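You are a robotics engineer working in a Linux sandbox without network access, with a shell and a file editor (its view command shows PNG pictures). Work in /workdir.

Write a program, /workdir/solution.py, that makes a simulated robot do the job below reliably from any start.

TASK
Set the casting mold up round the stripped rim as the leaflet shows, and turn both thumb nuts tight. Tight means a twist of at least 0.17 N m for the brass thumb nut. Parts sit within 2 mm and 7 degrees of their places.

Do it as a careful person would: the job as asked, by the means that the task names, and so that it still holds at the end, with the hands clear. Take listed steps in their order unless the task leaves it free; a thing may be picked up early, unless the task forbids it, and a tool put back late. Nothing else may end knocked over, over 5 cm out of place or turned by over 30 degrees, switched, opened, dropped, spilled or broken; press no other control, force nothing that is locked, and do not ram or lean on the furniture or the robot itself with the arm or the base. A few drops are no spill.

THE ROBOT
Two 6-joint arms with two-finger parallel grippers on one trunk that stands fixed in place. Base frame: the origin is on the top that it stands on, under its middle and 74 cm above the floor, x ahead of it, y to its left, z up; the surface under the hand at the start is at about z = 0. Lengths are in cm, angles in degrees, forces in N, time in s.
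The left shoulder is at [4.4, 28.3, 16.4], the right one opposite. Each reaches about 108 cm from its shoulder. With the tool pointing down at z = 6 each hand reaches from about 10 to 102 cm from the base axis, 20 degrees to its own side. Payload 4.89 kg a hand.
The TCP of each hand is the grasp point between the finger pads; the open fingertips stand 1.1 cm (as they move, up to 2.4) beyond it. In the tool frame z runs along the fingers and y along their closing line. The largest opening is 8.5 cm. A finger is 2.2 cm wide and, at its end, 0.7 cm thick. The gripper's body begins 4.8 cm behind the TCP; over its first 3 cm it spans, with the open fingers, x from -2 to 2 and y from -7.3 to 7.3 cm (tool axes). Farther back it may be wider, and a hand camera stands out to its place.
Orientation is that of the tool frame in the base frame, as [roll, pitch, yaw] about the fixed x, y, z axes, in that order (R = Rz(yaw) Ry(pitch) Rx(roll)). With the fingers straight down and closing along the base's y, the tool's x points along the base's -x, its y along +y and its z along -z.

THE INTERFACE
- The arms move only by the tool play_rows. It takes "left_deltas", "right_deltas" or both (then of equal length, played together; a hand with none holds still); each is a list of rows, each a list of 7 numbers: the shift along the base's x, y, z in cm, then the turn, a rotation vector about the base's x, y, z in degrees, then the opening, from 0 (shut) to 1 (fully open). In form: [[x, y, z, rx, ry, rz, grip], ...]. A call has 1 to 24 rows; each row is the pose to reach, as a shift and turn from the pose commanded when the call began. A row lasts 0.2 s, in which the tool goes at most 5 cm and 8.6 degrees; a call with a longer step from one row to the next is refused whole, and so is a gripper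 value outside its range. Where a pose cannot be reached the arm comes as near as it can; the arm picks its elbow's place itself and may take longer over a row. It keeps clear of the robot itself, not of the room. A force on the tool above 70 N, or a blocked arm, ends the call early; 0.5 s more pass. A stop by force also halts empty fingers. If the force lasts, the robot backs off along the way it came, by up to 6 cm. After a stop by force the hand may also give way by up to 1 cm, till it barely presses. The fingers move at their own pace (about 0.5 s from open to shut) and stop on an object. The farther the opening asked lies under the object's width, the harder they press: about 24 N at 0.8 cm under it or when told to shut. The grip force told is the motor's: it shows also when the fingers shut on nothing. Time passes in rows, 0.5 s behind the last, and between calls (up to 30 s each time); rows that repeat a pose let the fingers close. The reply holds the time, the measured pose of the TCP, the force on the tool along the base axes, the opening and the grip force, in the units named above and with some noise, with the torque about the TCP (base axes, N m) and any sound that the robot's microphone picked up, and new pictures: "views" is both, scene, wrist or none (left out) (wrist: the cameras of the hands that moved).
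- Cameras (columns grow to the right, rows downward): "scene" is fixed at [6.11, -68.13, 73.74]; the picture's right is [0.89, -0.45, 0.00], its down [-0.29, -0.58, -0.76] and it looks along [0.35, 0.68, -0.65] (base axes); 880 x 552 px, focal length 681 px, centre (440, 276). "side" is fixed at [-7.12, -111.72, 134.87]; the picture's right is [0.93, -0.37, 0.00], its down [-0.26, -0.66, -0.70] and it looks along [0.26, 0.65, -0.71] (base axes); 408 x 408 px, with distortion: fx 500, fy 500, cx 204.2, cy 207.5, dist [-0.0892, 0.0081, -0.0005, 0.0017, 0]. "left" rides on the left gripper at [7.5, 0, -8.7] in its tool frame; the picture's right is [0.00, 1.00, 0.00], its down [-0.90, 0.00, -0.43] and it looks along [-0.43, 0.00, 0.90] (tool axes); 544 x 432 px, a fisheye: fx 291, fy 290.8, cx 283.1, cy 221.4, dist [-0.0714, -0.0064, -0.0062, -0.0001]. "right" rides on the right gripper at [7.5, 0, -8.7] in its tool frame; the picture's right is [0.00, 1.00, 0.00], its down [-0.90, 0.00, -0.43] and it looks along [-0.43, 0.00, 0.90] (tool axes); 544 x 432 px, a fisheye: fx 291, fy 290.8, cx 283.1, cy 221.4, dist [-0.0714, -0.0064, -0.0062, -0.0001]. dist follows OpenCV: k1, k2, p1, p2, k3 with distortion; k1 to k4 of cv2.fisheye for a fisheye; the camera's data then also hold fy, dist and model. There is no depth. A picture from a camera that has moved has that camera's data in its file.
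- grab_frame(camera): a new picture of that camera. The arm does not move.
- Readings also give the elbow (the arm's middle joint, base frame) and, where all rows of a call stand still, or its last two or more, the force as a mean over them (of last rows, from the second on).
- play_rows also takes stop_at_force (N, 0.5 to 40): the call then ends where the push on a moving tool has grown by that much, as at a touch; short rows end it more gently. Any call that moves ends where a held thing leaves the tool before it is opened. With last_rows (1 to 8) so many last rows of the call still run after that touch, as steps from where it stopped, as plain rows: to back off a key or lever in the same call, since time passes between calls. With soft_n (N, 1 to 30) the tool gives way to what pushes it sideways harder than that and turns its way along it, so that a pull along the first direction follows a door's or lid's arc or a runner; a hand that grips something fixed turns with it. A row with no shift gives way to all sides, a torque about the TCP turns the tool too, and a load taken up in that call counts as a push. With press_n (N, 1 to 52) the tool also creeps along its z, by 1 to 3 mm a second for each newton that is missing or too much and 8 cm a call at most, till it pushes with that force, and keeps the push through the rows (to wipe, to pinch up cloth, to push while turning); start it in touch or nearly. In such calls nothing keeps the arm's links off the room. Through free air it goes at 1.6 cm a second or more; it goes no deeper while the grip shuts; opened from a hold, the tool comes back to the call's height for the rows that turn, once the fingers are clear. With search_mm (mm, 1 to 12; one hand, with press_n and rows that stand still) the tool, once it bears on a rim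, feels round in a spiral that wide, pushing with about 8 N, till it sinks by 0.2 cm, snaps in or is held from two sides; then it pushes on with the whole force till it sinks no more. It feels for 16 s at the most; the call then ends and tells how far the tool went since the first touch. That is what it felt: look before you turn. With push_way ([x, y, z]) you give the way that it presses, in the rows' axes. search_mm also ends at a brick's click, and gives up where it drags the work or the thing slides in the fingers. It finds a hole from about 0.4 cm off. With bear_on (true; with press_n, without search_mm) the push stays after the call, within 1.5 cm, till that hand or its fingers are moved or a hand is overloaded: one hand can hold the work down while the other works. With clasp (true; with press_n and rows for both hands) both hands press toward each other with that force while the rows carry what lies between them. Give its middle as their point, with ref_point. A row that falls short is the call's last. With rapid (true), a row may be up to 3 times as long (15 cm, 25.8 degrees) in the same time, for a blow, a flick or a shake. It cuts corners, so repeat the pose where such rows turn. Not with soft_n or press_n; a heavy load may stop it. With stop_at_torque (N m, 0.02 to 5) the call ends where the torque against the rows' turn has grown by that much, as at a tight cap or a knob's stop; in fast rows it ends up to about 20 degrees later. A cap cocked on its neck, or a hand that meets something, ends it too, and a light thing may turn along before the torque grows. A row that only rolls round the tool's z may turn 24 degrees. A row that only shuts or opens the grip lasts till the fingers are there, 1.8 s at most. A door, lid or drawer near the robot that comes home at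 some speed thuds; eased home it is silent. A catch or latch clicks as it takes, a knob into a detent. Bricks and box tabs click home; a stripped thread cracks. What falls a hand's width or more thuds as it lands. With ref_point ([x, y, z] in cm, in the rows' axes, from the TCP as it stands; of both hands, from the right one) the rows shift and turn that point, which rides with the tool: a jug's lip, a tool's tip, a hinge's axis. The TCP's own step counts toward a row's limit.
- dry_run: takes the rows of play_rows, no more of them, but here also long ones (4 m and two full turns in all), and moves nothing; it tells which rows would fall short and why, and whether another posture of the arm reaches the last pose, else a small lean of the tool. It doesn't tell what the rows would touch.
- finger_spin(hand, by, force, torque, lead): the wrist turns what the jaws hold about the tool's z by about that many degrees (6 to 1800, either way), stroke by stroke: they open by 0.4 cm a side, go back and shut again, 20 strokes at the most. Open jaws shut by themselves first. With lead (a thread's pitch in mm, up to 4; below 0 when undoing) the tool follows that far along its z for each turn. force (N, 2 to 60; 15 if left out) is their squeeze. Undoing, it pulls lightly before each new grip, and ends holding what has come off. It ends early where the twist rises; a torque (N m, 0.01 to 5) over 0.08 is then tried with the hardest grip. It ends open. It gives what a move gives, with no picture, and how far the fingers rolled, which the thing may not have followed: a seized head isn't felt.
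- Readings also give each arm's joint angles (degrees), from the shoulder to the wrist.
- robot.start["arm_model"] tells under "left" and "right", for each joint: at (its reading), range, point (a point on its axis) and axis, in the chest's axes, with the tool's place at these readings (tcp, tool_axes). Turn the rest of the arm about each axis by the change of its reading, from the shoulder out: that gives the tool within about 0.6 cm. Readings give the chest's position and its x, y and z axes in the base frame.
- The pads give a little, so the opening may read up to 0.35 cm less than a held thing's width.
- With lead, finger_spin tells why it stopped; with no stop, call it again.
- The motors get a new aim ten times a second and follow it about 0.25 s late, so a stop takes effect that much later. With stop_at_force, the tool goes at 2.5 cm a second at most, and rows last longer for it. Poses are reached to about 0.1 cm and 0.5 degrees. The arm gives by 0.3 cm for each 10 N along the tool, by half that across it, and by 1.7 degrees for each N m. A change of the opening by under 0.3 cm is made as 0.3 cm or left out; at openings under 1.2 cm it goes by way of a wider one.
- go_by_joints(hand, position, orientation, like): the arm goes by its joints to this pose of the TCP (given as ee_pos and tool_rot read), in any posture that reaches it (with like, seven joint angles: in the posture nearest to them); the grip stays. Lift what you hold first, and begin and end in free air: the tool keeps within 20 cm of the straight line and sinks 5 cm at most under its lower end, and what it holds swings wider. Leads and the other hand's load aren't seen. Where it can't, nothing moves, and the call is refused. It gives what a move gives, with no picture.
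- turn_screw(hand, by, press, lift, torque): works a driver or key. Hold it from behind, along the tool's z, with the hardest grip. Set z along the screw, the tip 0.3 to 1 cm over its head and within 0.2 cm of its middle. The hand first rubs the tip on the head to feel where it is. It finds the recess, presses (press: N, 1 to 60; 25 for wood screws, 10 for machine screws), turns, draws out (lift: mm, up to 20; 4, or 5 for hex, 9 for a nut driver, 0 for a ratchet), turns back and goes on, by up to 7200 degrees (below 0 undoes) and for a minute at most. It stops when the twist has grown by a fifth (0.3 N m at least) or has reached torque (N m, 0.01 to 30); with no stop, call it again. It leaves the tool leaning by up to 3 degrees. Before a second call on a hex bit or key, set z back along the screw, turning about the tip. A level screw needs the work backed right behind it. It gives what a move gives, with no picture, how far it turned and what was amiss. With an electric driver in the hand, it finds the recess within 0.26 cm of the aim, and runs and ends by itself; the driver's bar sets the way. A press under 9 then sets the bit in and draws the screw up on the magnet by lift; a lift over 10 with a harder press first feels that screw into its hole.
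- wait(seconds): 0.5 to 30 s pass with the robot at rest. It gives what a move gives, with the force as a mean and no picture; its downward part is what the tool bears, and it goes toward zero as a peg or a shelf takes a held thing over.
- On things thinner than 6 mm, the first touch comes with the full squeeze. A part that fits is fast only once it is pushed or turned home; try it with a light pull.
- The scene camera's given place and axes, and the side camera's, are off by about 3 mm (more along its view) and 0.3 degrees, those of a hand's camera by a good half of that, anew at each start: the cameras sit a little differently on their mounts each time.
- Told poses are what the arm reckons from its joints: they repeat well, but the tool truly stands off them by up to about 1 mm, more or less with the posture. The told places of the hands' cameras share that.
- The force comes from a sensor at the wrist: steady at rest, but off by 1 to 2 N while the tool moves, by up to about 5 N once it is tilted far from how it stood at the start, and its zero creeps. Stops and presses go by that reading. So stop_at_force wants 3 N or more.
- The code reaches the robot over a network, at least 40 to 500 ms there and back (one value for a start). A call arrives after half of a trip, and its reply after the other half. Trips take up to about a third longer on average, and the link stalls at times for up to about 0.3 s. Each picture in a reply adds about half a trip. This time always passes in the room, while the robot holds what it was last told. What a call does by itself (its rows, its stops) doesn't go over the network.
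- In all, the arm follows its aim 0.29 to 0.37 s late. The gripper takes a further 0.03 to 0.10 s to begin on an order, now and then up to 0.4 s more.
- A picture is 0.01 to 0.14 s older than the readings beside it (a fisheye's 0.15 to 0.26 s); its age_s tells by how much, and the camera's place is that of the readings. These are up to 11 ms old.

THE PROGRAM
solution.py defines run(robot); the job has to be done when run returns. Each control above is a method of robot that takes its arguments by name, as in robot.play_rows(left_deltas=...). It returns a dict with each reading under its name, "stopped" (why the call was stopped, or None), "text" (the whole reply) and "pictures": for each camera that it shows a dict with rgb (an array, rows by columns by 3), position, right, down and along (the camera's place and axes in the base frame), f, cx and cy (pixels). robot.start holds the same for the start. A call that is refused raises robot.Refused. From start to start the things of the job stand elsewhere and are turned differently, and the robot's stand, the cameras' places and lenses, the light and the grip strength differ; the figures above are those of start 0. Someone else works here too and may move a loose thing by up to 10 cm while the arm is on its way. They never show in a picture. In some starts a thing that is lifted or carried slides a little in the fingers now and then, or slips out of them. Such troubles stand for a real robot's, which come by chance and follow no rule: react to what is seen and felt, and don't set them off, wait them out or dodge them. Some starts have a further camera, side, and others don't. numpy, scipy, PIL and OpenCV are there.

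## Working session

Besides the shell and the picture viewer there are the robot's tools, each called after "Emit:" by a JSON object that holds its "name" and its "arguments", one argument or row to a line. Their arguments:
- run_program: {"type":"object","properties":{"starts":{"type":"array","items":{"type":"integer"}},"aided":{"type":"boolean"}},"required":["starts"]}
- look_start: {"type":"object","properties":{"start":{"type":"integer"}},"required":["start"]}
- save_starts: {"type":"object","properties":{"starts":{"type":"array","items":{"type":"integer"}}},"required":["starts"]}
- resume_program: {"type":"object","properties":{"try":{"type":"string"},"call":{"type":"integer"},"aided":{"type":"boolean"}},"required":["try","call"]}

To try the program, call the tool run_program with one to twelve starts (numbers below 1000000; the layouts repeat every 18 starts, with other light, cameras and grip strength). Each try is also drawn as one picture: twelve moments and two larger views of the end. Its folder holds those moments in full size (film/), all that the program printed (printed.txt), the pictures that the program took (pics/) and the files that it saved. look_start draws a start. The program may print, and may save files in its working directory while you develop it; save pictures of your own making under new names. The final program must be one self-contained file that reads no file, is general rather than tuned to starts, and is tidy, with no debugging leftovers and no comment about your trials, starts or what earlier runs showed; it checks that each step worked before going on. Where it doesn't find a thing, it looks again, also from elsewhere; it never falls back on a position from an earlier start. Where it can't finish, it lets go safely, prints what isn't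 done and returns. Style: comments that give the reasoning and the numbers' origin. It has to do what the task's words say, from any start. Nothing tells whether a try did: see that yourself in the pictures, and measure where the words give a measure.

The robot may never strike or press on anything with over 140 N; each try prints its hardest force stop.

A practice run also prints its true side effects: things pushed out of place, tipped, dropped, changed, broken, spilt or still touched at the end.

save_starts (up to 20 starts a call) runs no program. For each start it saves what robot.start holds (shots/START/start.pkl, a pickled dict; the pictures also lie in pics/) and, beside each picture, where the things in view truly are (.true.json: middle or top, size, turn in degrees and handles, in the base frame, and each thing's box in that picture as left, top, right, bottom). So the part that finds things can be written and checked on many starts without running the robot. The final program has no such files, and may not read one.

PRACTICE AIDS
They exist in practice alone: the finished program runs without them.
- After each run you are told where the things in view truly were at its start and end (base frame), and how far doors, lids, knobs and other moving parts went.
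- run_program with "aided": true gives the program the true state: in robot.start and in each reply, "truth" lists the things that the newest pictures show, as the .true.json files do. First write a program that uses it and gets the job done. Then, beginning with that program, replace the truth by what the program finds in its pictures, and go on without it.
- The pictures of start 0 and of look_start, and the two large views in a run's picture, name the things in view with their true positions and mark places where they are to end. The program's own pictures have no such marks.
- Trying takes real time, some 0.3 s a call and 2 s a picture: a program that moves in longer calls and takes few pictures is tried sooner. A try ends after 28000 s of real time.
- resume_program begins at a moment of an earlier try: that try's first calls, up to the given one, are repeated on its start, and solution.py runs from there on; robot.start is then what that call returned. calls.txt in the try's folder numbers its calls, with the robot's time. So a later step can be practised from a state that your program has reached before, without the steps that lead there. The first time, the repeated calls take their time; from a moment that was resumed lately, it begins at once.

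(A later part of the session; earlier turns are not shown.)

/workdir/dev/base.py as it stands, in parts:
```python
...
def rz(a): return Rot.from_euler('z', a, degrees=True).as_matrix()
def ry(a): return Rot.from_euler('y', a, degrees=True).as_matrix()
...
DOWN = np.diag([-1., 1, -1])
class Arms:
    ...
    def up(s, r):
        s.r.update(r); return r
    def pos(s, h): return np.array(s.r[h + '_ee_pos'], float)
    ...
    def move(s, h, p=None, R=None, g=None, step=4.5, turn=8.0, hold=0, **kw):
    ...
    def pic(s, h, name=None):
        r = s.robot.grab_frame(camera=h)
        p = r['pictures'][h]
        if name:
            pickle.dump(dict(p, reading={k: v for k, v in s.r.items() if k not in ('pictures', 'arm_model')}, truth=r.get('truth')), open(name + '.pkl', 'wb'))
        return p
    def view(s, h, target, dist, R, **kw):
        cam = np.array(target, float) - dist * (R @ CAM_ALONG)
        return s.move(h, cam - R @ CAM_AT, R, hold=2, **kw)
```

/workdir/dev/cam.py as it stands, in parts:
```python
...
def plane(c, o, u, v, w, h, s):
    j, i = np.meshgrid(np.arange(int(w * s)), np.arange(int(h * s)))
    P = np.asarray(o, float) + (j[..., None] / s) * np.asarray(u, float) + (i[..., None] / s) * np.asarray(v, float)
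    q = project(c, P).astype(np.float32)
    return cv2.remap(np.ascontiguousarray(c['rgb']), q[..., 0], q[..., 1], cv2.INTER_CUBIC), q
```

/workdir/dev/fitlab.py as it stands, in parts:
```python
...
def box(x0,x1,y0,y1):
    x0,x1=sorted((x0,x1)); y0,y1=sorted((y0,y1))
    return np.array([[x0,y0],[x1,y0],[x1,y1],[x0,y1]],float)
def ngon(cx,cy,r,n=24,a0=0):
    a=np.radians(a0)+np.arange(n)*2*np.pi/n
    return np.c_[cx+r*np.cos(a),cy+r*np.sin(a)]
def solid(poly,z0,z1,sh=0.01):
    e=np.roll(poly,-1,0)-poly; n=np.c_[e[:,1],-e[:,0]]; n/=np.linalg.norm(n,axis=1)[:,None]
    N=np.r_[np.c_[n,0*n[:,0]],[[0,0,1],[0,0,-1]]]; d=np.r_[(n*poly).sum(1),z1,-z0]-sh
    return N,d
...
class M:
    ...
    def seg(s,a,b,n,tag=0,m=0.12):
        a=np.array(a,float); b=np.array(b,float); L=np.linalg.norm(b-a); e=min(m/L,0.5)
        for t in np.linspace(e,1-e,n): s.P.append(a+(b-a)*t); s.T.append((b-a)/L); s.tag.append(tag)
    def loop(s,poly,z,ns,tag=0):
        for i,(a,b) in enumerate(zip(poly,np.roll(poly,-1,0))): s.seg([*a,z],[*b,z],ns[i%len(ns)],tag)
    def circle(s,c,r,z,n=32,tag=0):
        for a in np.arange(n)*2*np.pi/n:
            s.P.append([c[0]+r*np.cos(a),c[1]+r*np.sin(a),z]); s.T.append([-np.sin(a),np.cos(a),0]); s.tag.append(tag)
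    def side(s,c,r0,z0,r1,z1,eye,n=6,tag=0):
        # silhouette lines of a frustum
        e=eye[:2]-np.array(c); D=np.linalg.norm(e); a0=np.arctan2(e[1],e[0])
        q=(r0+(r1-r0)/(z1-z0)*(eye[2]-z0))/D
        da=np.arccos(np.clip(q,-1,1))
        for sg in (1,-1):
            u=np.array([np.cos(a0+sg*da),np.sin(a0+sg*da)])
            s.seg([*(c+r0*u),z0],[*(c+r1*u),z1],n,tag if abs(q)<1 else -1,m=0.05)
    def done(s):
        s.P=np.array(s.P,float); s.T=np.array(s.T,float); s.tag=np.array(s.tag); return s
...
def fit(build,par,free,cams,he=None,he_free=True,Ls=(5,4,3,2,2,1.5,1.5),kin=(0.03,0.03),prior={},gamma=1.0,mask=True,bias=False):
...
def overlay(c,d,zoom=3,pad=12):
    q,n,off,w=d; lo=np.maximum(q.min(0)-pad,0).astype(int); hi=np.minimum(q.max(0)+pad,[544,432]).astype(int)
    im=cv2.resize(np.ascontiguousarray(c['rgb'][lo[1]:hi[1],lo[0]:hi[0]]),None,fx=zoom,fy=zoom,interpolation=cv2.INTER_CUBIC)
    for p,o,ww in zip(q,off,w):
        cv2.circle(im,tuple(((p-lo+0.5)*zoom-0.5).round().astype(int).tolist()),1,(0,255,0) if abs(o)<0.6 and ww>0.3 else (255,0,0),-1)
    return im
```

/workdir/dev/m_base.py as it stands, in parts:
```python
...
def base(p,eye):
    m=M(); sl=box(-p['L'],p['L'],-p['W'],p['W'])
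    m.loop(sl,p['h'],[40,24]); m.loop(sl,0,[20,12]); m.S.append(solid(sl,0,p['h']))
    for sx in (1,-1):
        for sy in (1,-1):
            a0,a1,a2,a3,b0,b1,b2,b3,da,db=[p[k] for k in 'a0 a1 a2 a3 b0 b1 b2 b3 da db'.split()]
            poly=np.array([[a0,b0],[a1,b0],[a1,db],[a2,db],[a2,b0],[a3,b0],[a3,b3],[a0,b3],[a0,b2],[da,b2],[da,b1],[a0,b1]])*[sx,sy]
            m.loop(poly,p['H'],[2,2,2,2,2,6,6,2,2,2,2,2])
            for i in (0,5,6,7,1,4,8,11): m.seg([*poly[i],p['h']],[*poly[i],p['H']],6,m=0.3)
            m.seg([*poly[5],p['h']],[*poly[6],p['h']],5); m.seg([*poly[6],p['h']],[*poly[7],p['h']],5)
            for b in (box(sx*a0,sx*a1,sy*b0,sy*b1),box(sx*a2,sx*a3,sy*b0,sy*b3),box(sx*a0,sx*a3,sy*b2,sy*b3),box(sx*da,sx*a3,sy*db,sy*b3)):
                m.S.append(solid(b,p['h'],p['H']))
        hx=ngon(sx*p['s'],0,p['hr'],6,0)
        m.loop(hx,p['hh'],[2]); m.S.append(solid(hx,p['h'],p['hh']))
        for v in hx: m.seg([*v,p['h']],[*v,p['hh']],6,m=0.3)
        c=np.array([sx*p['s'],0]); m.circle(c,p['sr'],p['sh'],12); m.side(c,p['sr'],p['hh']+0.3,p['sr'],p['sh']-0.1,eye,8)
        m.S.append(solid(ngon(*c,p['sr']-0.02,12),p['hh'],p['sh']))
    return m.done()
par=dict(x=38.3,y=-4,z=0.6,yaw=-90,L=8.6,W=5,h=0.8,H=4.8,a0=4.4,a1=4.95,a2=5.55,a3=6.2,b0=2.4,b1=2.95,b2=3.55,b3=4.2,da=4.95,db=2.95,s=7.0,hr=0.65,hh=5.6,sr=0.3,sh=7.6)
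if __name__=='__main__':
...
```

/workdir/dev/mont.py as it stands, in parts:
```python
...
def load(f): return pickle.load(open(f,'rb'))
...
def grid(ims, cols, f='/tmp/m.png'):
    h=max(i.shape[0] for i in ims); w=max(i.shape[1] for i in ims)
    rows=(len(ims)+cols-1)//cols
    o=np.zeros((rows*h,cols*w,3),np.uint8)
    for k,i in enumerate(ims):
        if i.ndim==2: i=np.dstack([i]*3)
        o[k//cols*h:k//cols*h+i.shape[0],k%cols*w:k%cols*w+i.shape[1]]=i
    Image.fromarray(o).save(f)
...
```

View /tmp/m.png

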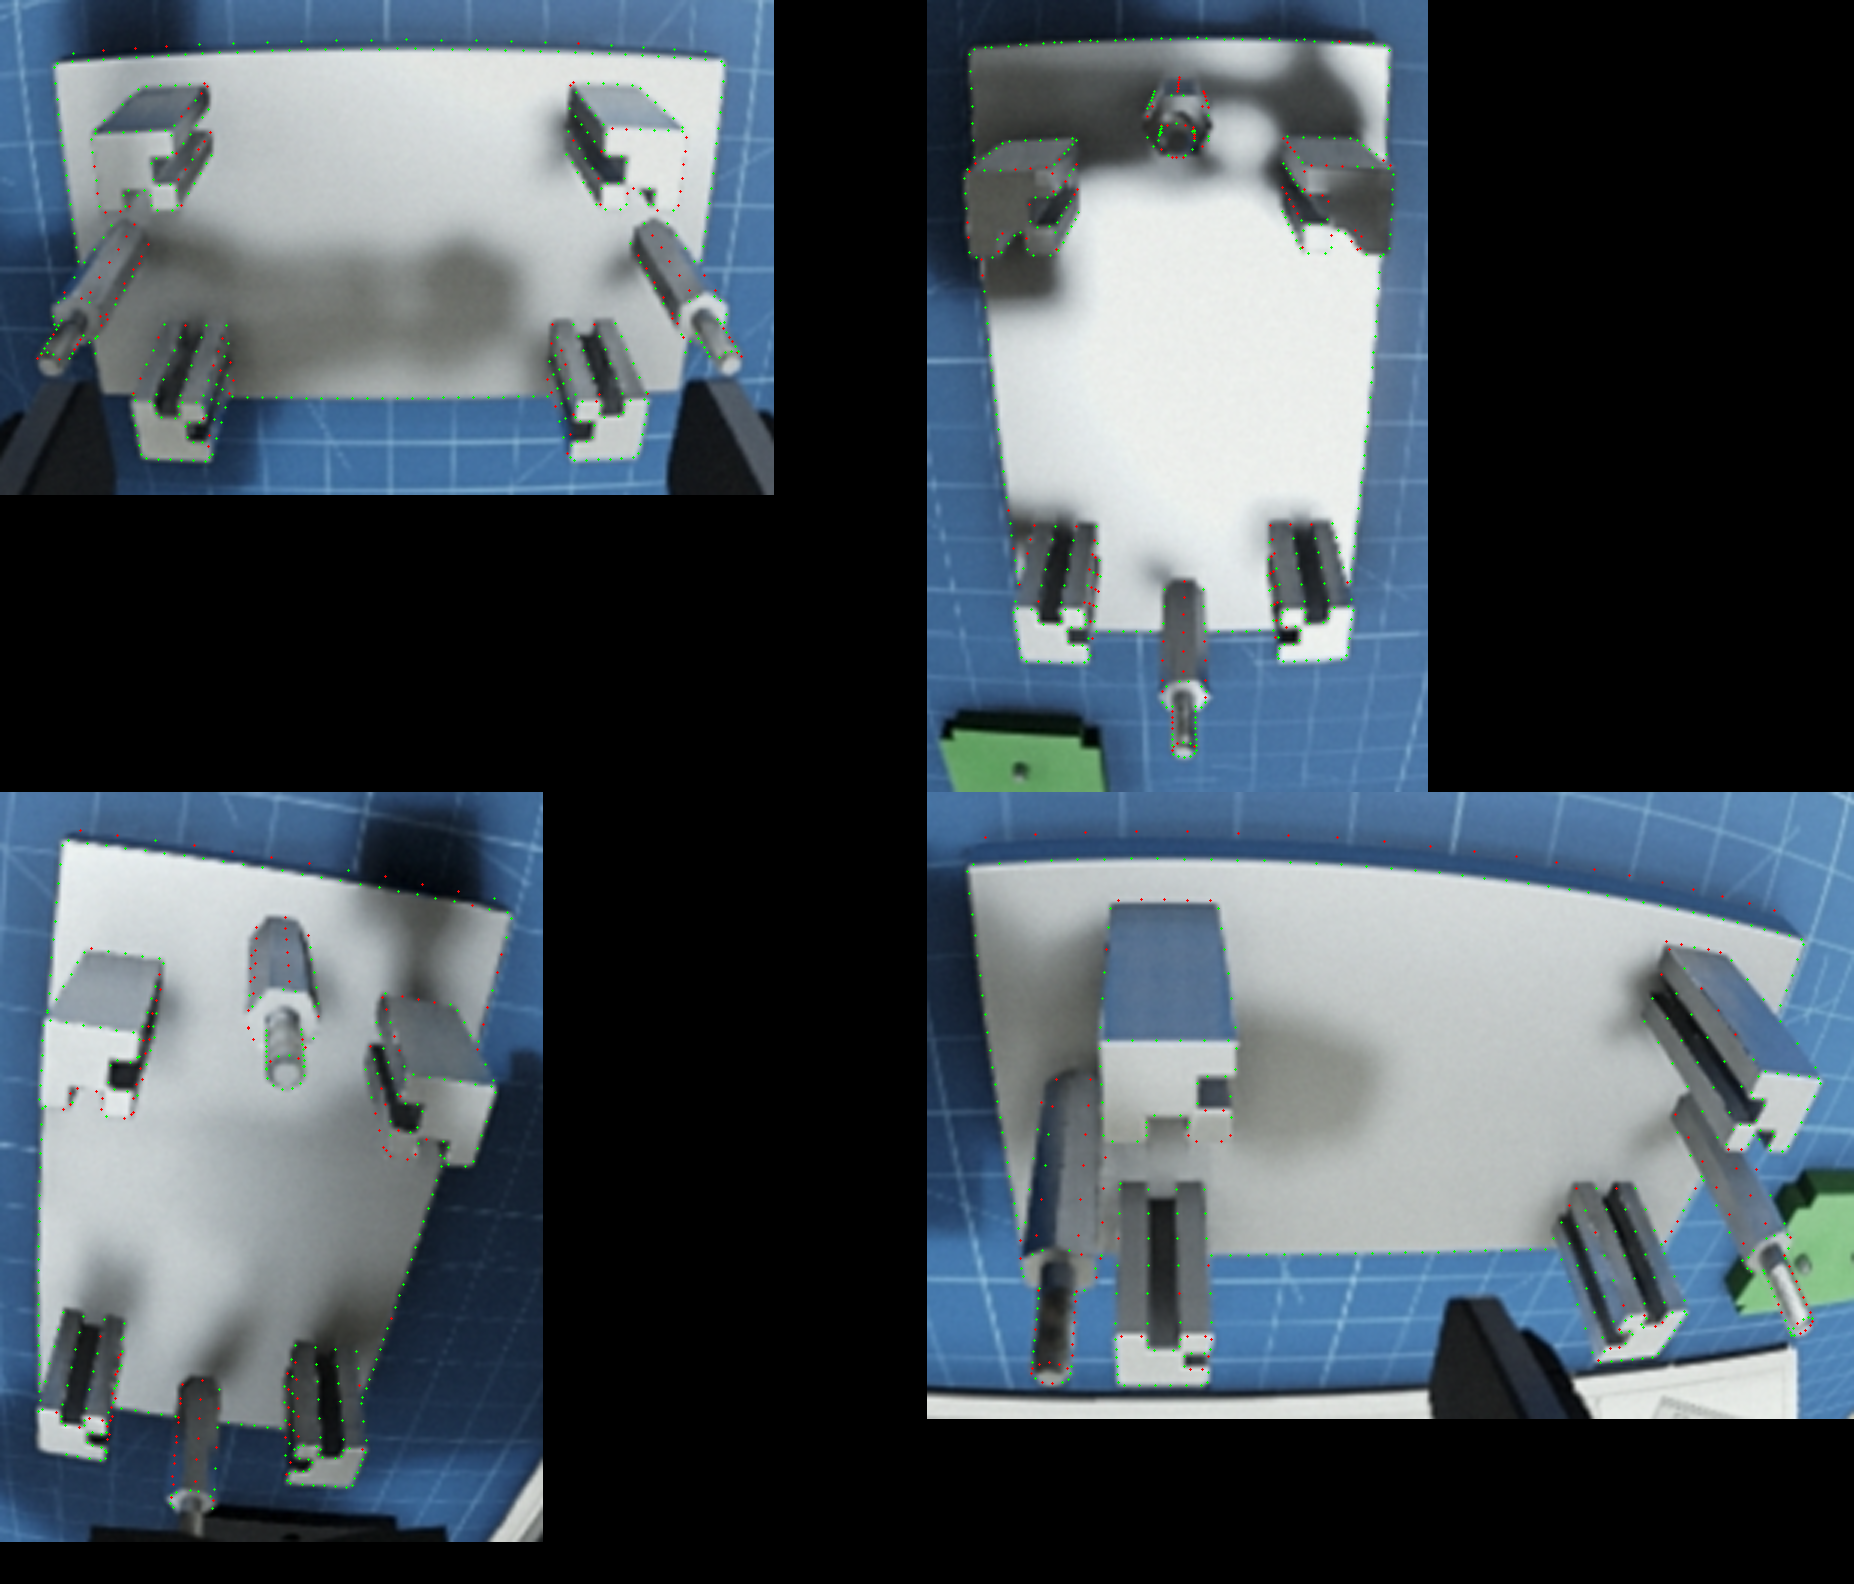

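```bash
cd /workdir/dev; sed -i "s/hx=ngon(sx\*p\['s'\],0,p\['hr'\],6,0)/hx=ngon(sx*p['s'],0,p['hr'],6,30)/; s/h=0.8,H=4.8/h=1.0,H=5.0/; s/a1=4.95,a2=5.55/a1=5.0,a2=5.6/; s/b1=2.95,b2=3.55/b1=3.0,b2=3.6/; s/da=4.95,db=2.95/da=4.9,db=2.9/; s/hh=5.6/hh=5.4/" m_base.py
cat > m_rest.py <<'EOF'
from fitlab import *
from m_base import base, par as bpar
d='/workdir/runs/004_start0/'
L=lambda *ns:[load(d+n+'.pkl') for n in ns]
cs=L(*(['base%d'%k for k in range(6)]+['base%s%d'%(s,k) for s in 'RL' for k in range(3)]))
print('base'); par,heR,dv,dbg=fit(base,bpar,['x','y','z','yaw','H','hh','sh','hr','sr','L','W','s'],cs,Ls=(6,4,3,2,2,1.5,1.5))
np.save('/tmp/he_right.npy',heR)
def frame(p,eye):
    m=M(); o=box(-p['L'],p['L'],-p['W'],p['W']); w=box(-p['l'],p['l'],-p['w'],p['w'])
    for z in (0,p['h']):
        for a,b in zip(o,np.roll(o,-1,0)): m.seg([*a,z],[*b,z],30,m=0.6)
        m.loop(w,z,[24,14])
    for sx in (1,-1):
        m.circle([sx*p['s'],0],p['r'],p['h'],16)
        m.S+=[solid(box(sx*p['l'],sx*p['L'],-p['W'],p['W']),0,p['h']),solid(box(-p['L'],p['L'],sx*p['w'],sx*p['W']),0,p['h'])]
    return m.done()
print('frame'); cf=L('frame0','frame1','frame2')
par,_,_,dbg=fit(frame,dict(x=42.8,y=-27,z=0.6,yaw=-90,L=8,W=4.1,l=4.9,w=2.8,h=0.8,s=7,r=0.38),'x y z yaw L W l w s r'.split(),cf,he=heR,he_free=False)
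ims=[overlay(cf[2],dbg[2],2)]
def nut(p,eye):
    m=M(); c=np.zeros(2); m.circle(c,p['R'],p['h'],40); m.circle(c,p['r'],p['h'],16); m.circle(c,p['R'],0,40); m.side(c,p['R'],0,p['R'],p['h'],eye)
    m.S.append(solid(ngon(0,0,p['R']-0.01,32),0,p['h'])); return m.done()
print('nut'); cn=L('nut0','nut1','nut2','frame0','frame2')
par,_,_,dbg=fit(nut,dict(x=34.9,y=-28.2,z=0.6,yaw=0,R=1.25,r=0.3,h=1.4),'x y h R r'.split(),cn,he=heR,he_free=False,Ls=(4,3,2,2))
ims+=[overlay(cn[1],dbg[1],5)]
print('rim'); cn=L('rim0','rim1','rim2')
par,_,_,dbg=fit(nut,dict(x=21.8,y=-15.7,z=0.6,yaw=0,R=1.8,r=0.3,h=1.8),'x y h R r'.split(),cn,he=heR,he_free=False,Ls=(4,3,2,2))
ims+=[overlay(cn[2],dbg[2],4)]
def plate(p,eye):
    m=M(); a,b,A,B=p['a'],p['b'],p['L'],p['W']
    q=np.array([[A,b],[a,b],[a,B]]); poly=np.r_[q,q[::-1]*[-1,1],q*[-1,-1],q[::-1]*[1,-1]]
    for z in (0,p['h']): m.loop(poly,z,[2,2,24,2,2,14])
    m.S+=[solid(box(-A,A,-b,b),0,p['h']),solid(box(-a,a,-B,B),0,p['h'])]
    for c in ([p['d'],p['e']],[p['d'],-p['e']],[p['c'],0],[p['k'],0]):
        m.circle(c,p['r'],p['H'],12); m.circle(c,p['r'],p['h'],12); m.S.append(solid(ngon(*c,p['r']-0.01,12),p['h'],p['H']))
    return m.done()
print('plate'); cp=L('plate0','plate1','plate2','plate3')
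P0=dict(x=44.3,y=14.5,z=0.6,yaw=-90,L=4.95,W=2.95,a=4.35,b=2.35,h=1.2,H=1.8,d=-3.3,e=1.8,c=-0.45,k=3.15,r=0.25)
par,heL,_,dbg=fit(plate,P0,'x y z yaw d e c k'.split(),cp,Ls=(6,5,4,3))
par,heL,_,dbg=fit(plate,par,'x y z yaw a b h H d e c k r'.split(),cp,he=heL,Ls=(3,2,2,1.5,1.5))
np.save('/tmp/he_left.npy',heL)
ims+=[overlay(cp[3],dbg[3],2),overlay(cp[0],dbg[0],2)]
grid(ims,3)
EOF
python3 m_rest.py
```

```text
base
x=38.276(0.012)  y=-3.978(0.013)  z=0.832(0.034)  yaw=-90.111(0.068)  H=5.041(0.006)  hh=5.470(0.009)  sh=7.677(0.013)  hr=0.651(0.003)  sr=0.290(0.003)  L=8.569(0.004)  W=4.966(0.003)  s=7.003(0.003)
he [ 0.052  0.13  -0.251 -0.187  0.156  0.147] [0.018 0.02  0.031 0.028 0.037 0.06 ] rms 0.202 n 5839
frame
x=42.783(0.021)  y=-26.972(0.020)  z=0.692(0.064)  yaw=-90.161(0.037)  L=8.014(0.033)  W=4.097(0.017)  l=4.824(0.019)  w=2.810(0.012)  s=7.010(0.029)  r=0.383(0.006)
he [ 0.052  0.13  -0.251 -0.187  0.156  0.147] [0. 0. 0. 0. 0. 0.] rms 0.163 n 867
nut
x=34.868(0.016)  y=-28.149(0.014)  h=1.517(0.020)  R=1.222(0.004)  r=0.309(0.004)
he [ 0.052  0.13  -0.251 -0.187  0.156  0.147] [0. 0. 0. 0. 0. 0.] rms 0.221 n 411
rim
x=21.783(0.018)  y=-15.610(0.021)  h=1.815(0.023)  R=1.828(0.005)  r=0.303(0.005)
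he [ 0.052  0.13  -0.251 -0.187  0.156  0.147] [0. 0. 0. 0. 0. 0.] rms 0.178 n 230
plate
x=44.271(0.026)  y=14.472(0.026)  z=0.546(0.059)  yaw=-90.064(0.151)  d=-3.253(0.008)  e=1.797(0.006)  c=-0.425(0.010)  k=3.084(0.011)
he [-0.15   0.056  0.068  0.014  0.113  0.005] [0.038 0.039 0.056 0.072 0.108 0.137] rms 0.31 n 724
x=44.279(0.026)  y=14.468(0.026)  z=0.623(0.061)  yaw=-90.156(0.150)  a=4.333(0.009)  b=2.342(0.008)  h=1.077(0.019)  H=1.741(0.019)  d=-3.208(0.007)  e=1.798(0.006)  c=-0.416(0.009)  k=3.098(0.011)  r=0.202(0.003)
he [-0.133  0.057  0.126  0.054  0.065  0.051] [0.038 0.04  0.056 0.081 0.11  0.136] rms 0.163 n 726
```

View /tmp/m.png

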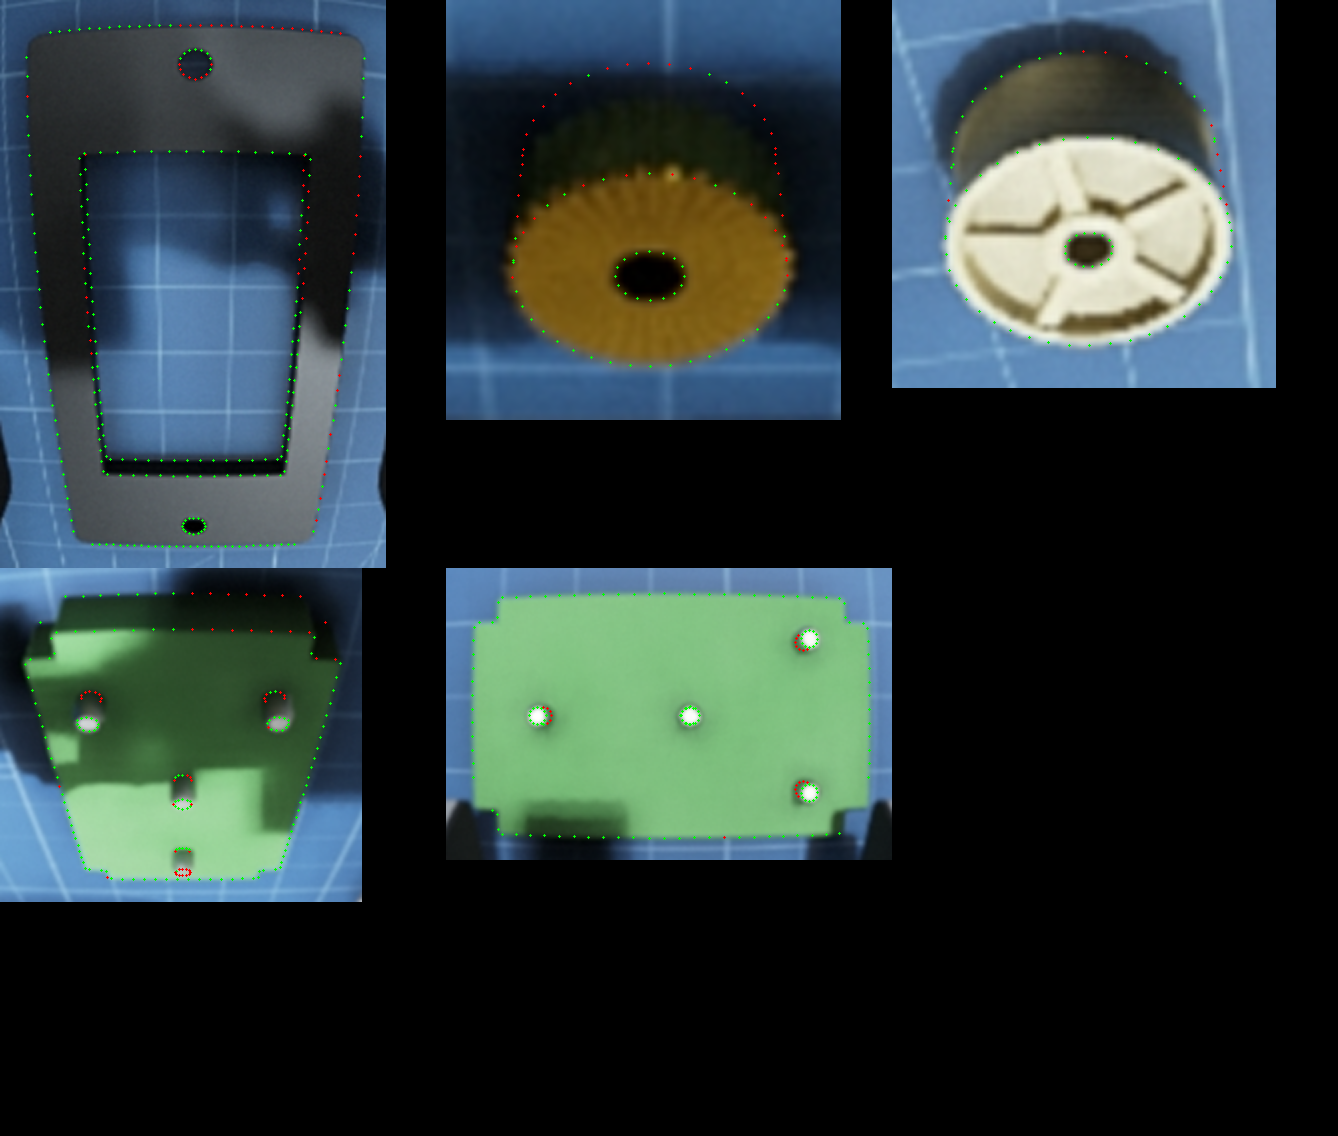

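```bash
cd /workdir; cat dev/base.py > solution.py; cat >> solution.py <<'EOF'

def run(robot):
    A = Arms(robot)
    A.move('left', [35, 20, 30])
    A.move('right', [30, -20, 20], DOWN)
    def touch(h, name, top):
        p = A.pos(h); A.move(h, [p[0], p[1], top], hold=2)
        f0 = A.up(robot.wait(seconds=0.5))[h + '_contact_force']
        rows = [[0, 0, -0.1 * i, 0, 0, 0, A.grip[h]] for i in range(1, 25)]
        r = A.up(robot.play_rows(**{h + '_deltas': rows}, stop_at_force=4))
        w = A.up(robot.wait(seconds=0.5))
        print(name, r['stopped'], r[h + '_ee_pos'], w[h + '_ee_pos'], 'w', w[h + '_width'], 'f', f0, r[h + '_contact_force'], w[h + '_contact_force'])
        A.move(h, A.pos(h) + [0, 0, 2])
        return r
    A.move('right', [29, -20, 8], rz(0) @ DOWN)
    A.move('right', [28.5, -5, 8], rz(0) @ DOWN)
    for g in (1, 0.95, 0.82, 0.7, 0.42, 0.17, 0):
        A.move('right', g=g, hold=3)
        r = touch('right', 'mat g=%.2f' % g, 3.5)
    print(r['text'])
    A.move('right', [28.5, -5, 14])
    A.move('right', [38.3, -4, 14])
    touch('right', 'slab', 5)
    A.move('right', [38.3, -4, 14])
    A.move('right', [38.3 - 3.6, -4 - 5.6, 14])
    touch('right', 'post', 9)
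    A.move('right', [38.3 - 3.6, -4 - 5.6, 14])
    A.move('right', [38.3, -4 - 7.3, 14])
    touch('right', 'stud', 11.5)
    A.move('right', [38.3, -4 - 7.3, 16])
    A.move('right', [32, -8, 20], rz(90) @ DOWN)
    # the left camera looks level at the right gripper
    R = rz(-90) @ ry(-64.6) @ DOWN
    A.move('left', [32, 15, 30], R)
    A.view('left', [32, -8, 23], 19, R)
    for k, g in enumerate((0, 0.17, 0.42, 0.7, 1)):
        A.move('right', g=g, hold=4)
        A.pic('left', 'grip%d' % k); A.pic('right', 'own%d' % k)
    A.move('right', g=0.17, hold=4)
    A.view('left', [32, -8, 26], 24, R)
    A.move('right', R=DOWN, hold=2)
    A.pic('left', 'grip5')
EOF
```

```text
(no output)
```

Emit:
{"name": "run_program", "arguments": {
  "starts": [0],
  "aided": true
}}

```text
start 0: the program ran to its end; ended at 137 s after 90 calls; force stops 0; side effects: none; picture: runs/005_start0/film.png
truly, at the start (base frame, cm): green pattern plate middle [44.3, 14.5, 1.5], turned -90.0 degrees; stripped master rim middle [21.8, -15.7, 1.5], turned -12.0 degrees; red pouring cone middle [16.3, 14.7, 1.6], turned 160.0 degrees; yellow register dome middle [26.2, -14.3, 1.4], turned -117.0 degrees; yellow register dome middle [16.6, -9.9, 0.8], turned 77.0 degrees; long mold wall middle [32.0, 22.5, 3.2], turned -90.0 degrees; short mold wall middle [25.2, 22.5, 3.2], turned -90.0 degrees; long mold wall middle [35.4, 22.5, 3.2], turned -90.0 degrees; short mold wall middle [28.6, 22.5, 3.2], turned -90.0 degrees; black clamp frame middle [42.8, -27.0, 1.0], turned -90.0 degrees; brass thumb nut middle [24.8, -26.2, 1.3], turned 124.0 degrees; brass thumb nut middle [34.9, -28.2, 1.3], turned -136.0 degrees; casting mold leaflet middle [60.9, -4.0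, 13.9], turned -90.0 degrees; slotted wall stand middle [30.3, 22.5, 1.3], turned -90.0 degrees; shipping label middle [25.5, -48.0, 7.5], turned -90.0 degrees; mold base middle [38.3, -4.0, 4.4], turned -90.0 degrees
truly, at the end (base frame, cm): green pattern plate middle [44.3, 14.5, 1.5], turned -90.0 degrees; stripped master rim middle [21.8, -15.7, 1.5], turned -12.0 degrees; red pouring cone middle [16.3, 14.7, 1.6], turned 160.0 degrees; yellow register dome middle [26.2, -14.3, 1.4], turned -117.0 degrees; yellow register dome middle [16.6, -9.9, 0.8], turned 77.0 degrees; long mold wall middle [32.0, 22.5, 3.2], turned -90.0 degrees; short mold wall middle [25.2, 22.5, 3.2], turned -90.0 degrees; long mold wall middle [35.4, 22.5, 3.2], turned -90.0 degrees; short mold wall middle [28.6, 22.5, 3.2], turned -90.0 degrees; black clamp frame middle [42.8, -27.0, 1.0], turned -90.0 degrees; brass thumb nut middle [24.8, -26.2, 1.3], turned 124.0 degrees; brass thumb nut middle [34.9, -28.2, 1.3], turned -136.0 degrees; mold base middle [38.3, -4.0, 4.4], turned -90.0 degrees; blue project board middle [44.8, -4.0, 0.3], turned -90.0 degrees; casting mold leaflet middle [60.9, -4.0, 13.9], turned -90.0 degrees; slotted wall stand middle [30.3, 22.5, 1.3], turned -90.0 degrees
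e force on the tool changed by as much as was asked; the commanded pose now lies on the row's line, as far along as the tool got [28.54, -4.97, 2.86] [28.54, -4.97, 2.86] w 3.63 f [-1.0, 0.3, -0.5] [-0.2, -0.7, 0.4] [-0.2, -0.5, 0.3]
mat g=0.17 stopped in row 8 (right hand): the force on the tool changed by as much as was asked; the commanded pose now lies on the row's line, as far along as the tool got [28.56, -4.97, 2.97] [28.55, -4.97, 2.97] w 1.43 f [0.1, 0.4, 0.1] [-0.3, 0.2, 0.4] [-0.5, 0.1, 0.4]
mat g=0.00 stopped in row 8 (right hand): the force on the tool changed by as much as was asked; the commanded pose now lies on the row's line, as far along as the tool got [28.56, -5.01, 2.96] [28.55, -5.01, 2.96] w 0.0 f [-0.6, 0.6, 0.3] [0.3, -0.3, 1.1] [0.6, -0.3, 0.7]
clock: 74.0
left_ee_pos: [35.04, 20.01, 29.96]
left_tool_rot: [-179.9, -0.1, -180.0]
left_contact_force: [0.0, -0.5, -0.2]
left_ft_torque: [0.07, -0.01, -0.01]
left_width: 8.53
left_grip_force: 0.1
left_joint angles: [15.4, -21.1, 0.0, 113.8, 92.7, 89.9, 15.4]
left_elbow: [-8.89, 45.4, 56.11]
right_ee_pos: [28.56, -5.01, 2.96]
right_tool_rot: [179.8, 0.2, -179.6]
right_contact_force: [0.3, -0.3, 1.1]
right_ft_torque: [0.04, 0.05, 0.05]
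right_width: 0.0
right_grip_force: 17.8
right_joint angles: [40.6, 9.9, 0.0, 132.8, 143.0, 90.0, 40.2]
right_elbow: [11.1, -36.72, 58.3]
right joints allow a turn about the tool's z of: [130.0, -210.0]
chest position: [-0.01, 0.01, 16.39]
chest axes: [[1.0, 0.0, 0.0], [0.0, 1.0, 0.0], [0.0, 0.0, 1.0]]
stopped in row 8 (right hand): the force on the tool changed by as much as was asked; the commanded pose now lies on the row's line, as far along as the tool got
slab stopped in row 11 (right hand): the force on the tool changed by as much as was asked; the commanded pose now lies on the row's line, as far along as the tool got [38.35, -3.99, 4.13] [38.35, -3.99, 4.13] w 0.0 f [-0.3, 0.4, -0.3] [0.0, 0.2, 0.3] [0.0, 0.2, 0.1]
post stopped in row 11 (right hand): the force on the tool changed by as much as was asked; the commanded pose now lies on the row's line, as far along as the tool got [34.77, -9.62, 8.15] [34.77, -9.62, 8.15] w 0.0 f [-0.1, 0.0, 0.3] [-0.3, -0.4, 0.7] [-0.5, -0.3, 0.2]
stud stopped in row 13 (right hand): the force on the tool changed by as much as was asked; the commanded pose now lies on the row's line, as far along as the tool got [38.31, -11.29, 10.54] [38.31, -11.29, 10.54] w 0.0 f [-0.5, 0.2, 0.0] [-0.4, 0.4, 0.2] [-0.3, 0.5, -0.3]
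```

```bash
cd /workdir; grep -E "^(mat|slab|post|stud)" runs/005_start0/printed.txt | sed 's/stopped in.*got//' ; head -c 1200 runs/005_start0/calls.txt; cd dev; python3 -c "
from mont import *
d='../runs/005_start0/'
ims=[]
for k in (0,2,4):
    c=load(d+'grip%d.pkl'%k); p=np.array(c['reading']['right_ee_pos'])
    im,_=plane(c,p+[-9,1.1,13],[1,0,0],[0,0,-1],18,17,28)
    im=np.clip(255*(im/255.)**0.5,0,255).astype(np.uint8)
    for a in range(18):
        for b in range(17): cv2.circle(im,(a*28,b*28),2 if (a==9 or b==13) else 1,(255,0,255),-1)
    ims.append(im)
c=load(d+'grip5.pkl'); p=np.array(c['reading']['right_ee_pos'])
im,_=plane(c,p+[-13,1.1,19],[1,0,0],[0,0,-1],24,23,21)
im=np.clip(255*(im/255.)**0.5,0,255).astype(np.uint8)
for a in range(24):
    for b in range(23): cv2.circle(im,(a*21,b*21),2 if (a==13 or b==19) else 1,(255,0,255),-1)
ims.append(im)
ims+=[load(d+'own%d.pkl'%k)['rgb'][:,20:524] for k in (1,3)]
grid(ims,3)
"
```

```text
mat g=1.00  [28.57, -5.0, 1.65] [28.57, -5.0, 1.65] w 8.53 f [0.8, 0.0, -0.3] [0.0, 0.7, 0.5] [-0.1, 0.7, 0.3]
mat g=0.95  [28.59, -5.0, 1.8] [28.59, -5.0, 1.8] w 8.12 f [-0.1, -0.1, -0.9] [0.0, 1.3, 1.4] [0.0, 1.2, 1.2]
mat g=0.82  [28.52, -4.98, 2.17] [28.52, -4.98, 2.18] w 7.04 f [-0.6, -0.3, 0.2] [0.3, 0.9, 1.0] [0.2, 0.7, 0.8]
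mat g=0.70  [28.54, -4.97, 2.45] [28.54, -4.98, 2.46] w 6.04 f [-0.3, -0.1, 0.4] [-0.1, -0.2, 1.5] [-0.5, -0.6, 1.4]
mat g=0.42  [28.54, -4.97, 2.86] [28.54, -4.97, 2.86] w 3.63 f [-1.0, 0.3, -0.5] [-0.2, -0.7, 0.4] [-0.2, -0.5, 0.3]
mat g=0.17  [28.56, -4.97, 2.97] [28.55, -4.97, 2.97] w 1.43 f [0.1, 0.4, 0.1] [-0.3, 0.2, 0.4] [-0.5, 0.1, 0.4]
mat g=0.00  [28.56, -5.01, 2.96] [28.55, -5.01, 2.96] w 0.0 f [-0.6, 0.6, 0.3] [0.3, -0.3, 1.1] [0.6, -0.3, 0.7]
slab  [38.35, -3.99, 4.13] [38.35, -3.99, 4.13] w 0.0 f [-0.3, 0.4, -0.3] [0.0, 0.2, 0.3] [0.0, 0.2, 0.1]
post  [34.77, -9.62, 8.15] [34.77, -9.62, 8.15] w 0.0 f [-0.1, 0.0, 0.3] [-0.3, -0.4, 0.7] [-0.5, -0.3, 0.2]
stud  [38.31, -11.29, 10.54] [38.31, -11.29, 10.54] w 0.0 f [-0.5, 0.2, 0.0] [-0.4, 0.4, 0.2] [-0.3, 0.5, -0.3]
1 1.6 s play_rows
2 3.6 s play_rows
3 5.0 s play_rows
4 6.6 s play_rows
5 8.3 s play_rows
6 9.7 s play_rows
7 10.8 s wait
8 15.8 s play_rows
9 16.9 s wait
10 17.9 s play_rows
11 19.6 s play_rows
12 21.0 s play_rows
13 22.1 s wait
14 26.9 s play_rows
15 28.1 s wait
16 29.1 s play_rows
17 30.9 s play_rows
18 32.4 s play_rows
19 33.5 s wait
20 37.5 s play_rows
21 38.7 s wait
22 39.7 s play_rows
23 41.5 s play_rows
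24 42.9 s play_rows
25 44.1 s wait
26 47.4 s play_rows
27 48.6 s wait
28 49.6 s play_rows
29 51.4 s play_rows
30 52.8 s play_rows
31 54.0 s wait
32 56.5 s play_rows
33 57.6 s wait
34 58.7 s play_rows
35 60.5 s play_rows
36 61.9 s play_rows
37 63.0 s wait
38 65.2 s play_rows
39 66.4 s wait
40 67.4 s play_rows
41 69.2 s play_rows
42 70.6 s play_rows
43 71.8 s wait
44 74.0 s play_rows
45 75.2 s wait
46 76.2 s play_rows
47 77.6 s play_rows
48 79.0 s play_rows
49 80.7 s play_rows
50 81.8 s wait
51 84.7 s play_rows
52 85.8 s wait
53 86.8 s play_rows
54 88.0 s play_rows
55 89.3 s play_rows
56 90.9 s play_rows
57 92.0 s wait
58 94.9 s play_rows
59 96.0 s wait
60 97.0 s play_rows
61 98.1 s play_rows
62 99.1 s play_rows
63 100.5 s play_rows
64 101.7 s wait
65 104.9 s play_rows
66 106.
```

View /tmp/m.png

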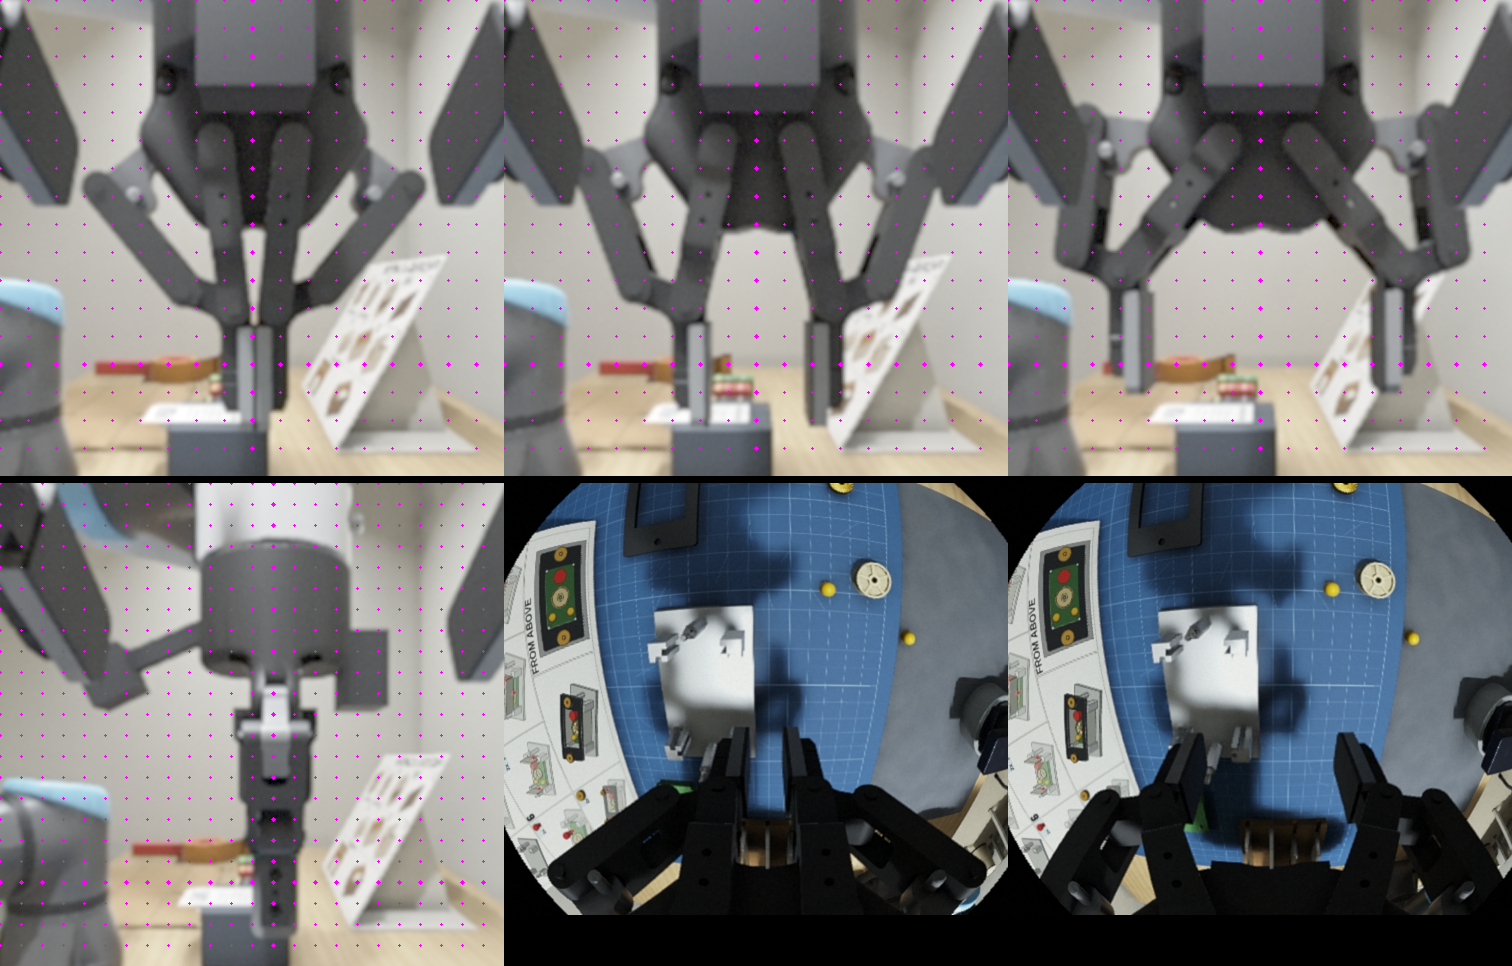

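```bash
cd /workdir; cat dev/base.py > solution.py; cat >> solution.py <<'EOF'

def run(robot):
    A = Arms(robot)
    def both(pl, pr, name):
        dl, dr = np.array(pl) - A.pos('left'), np.array(pr) - A.pos('right')
        n = int(np.ceil(max(np.linalg.norm(dl), np.linalg.norm(dr)) / 4.5))
        rows = lambda d: [[*map(float, d * min(i, n) / n), 0, 0, 0, 1.0] for i in range(1, n + (4 if name else 1))]
        r = A.up(robot.play_rows(left_deltas=rows(dl), right_deltas=rows(dr), views='wrist' if name else 'none'))
        if r['stopped']: print('STOP', r['stopped'])
        if name:
            for h in ('left', 'right'):
                pickle.dump(dict(r['pictures'][h], hand=h, reading={k: v for k, v in r.items() if k not in ('pictures', 'truth')}, truth=r.get('truth')), open('%s_%s.pkl' % (name, h), 'wb'))
        return r
    both(A.pos('left') + [-2, 0, 4], A.pos('right') + [-2, 0, 4], None)
    both([40, 22, 28], [40, -12, 28], 's0')
    both([28, 12, 30], [28, -22, 30], 's1')
    r = both([36, 2, 28], [36, -32, 28], 's2')
EOF
```

```text
(no output)
```

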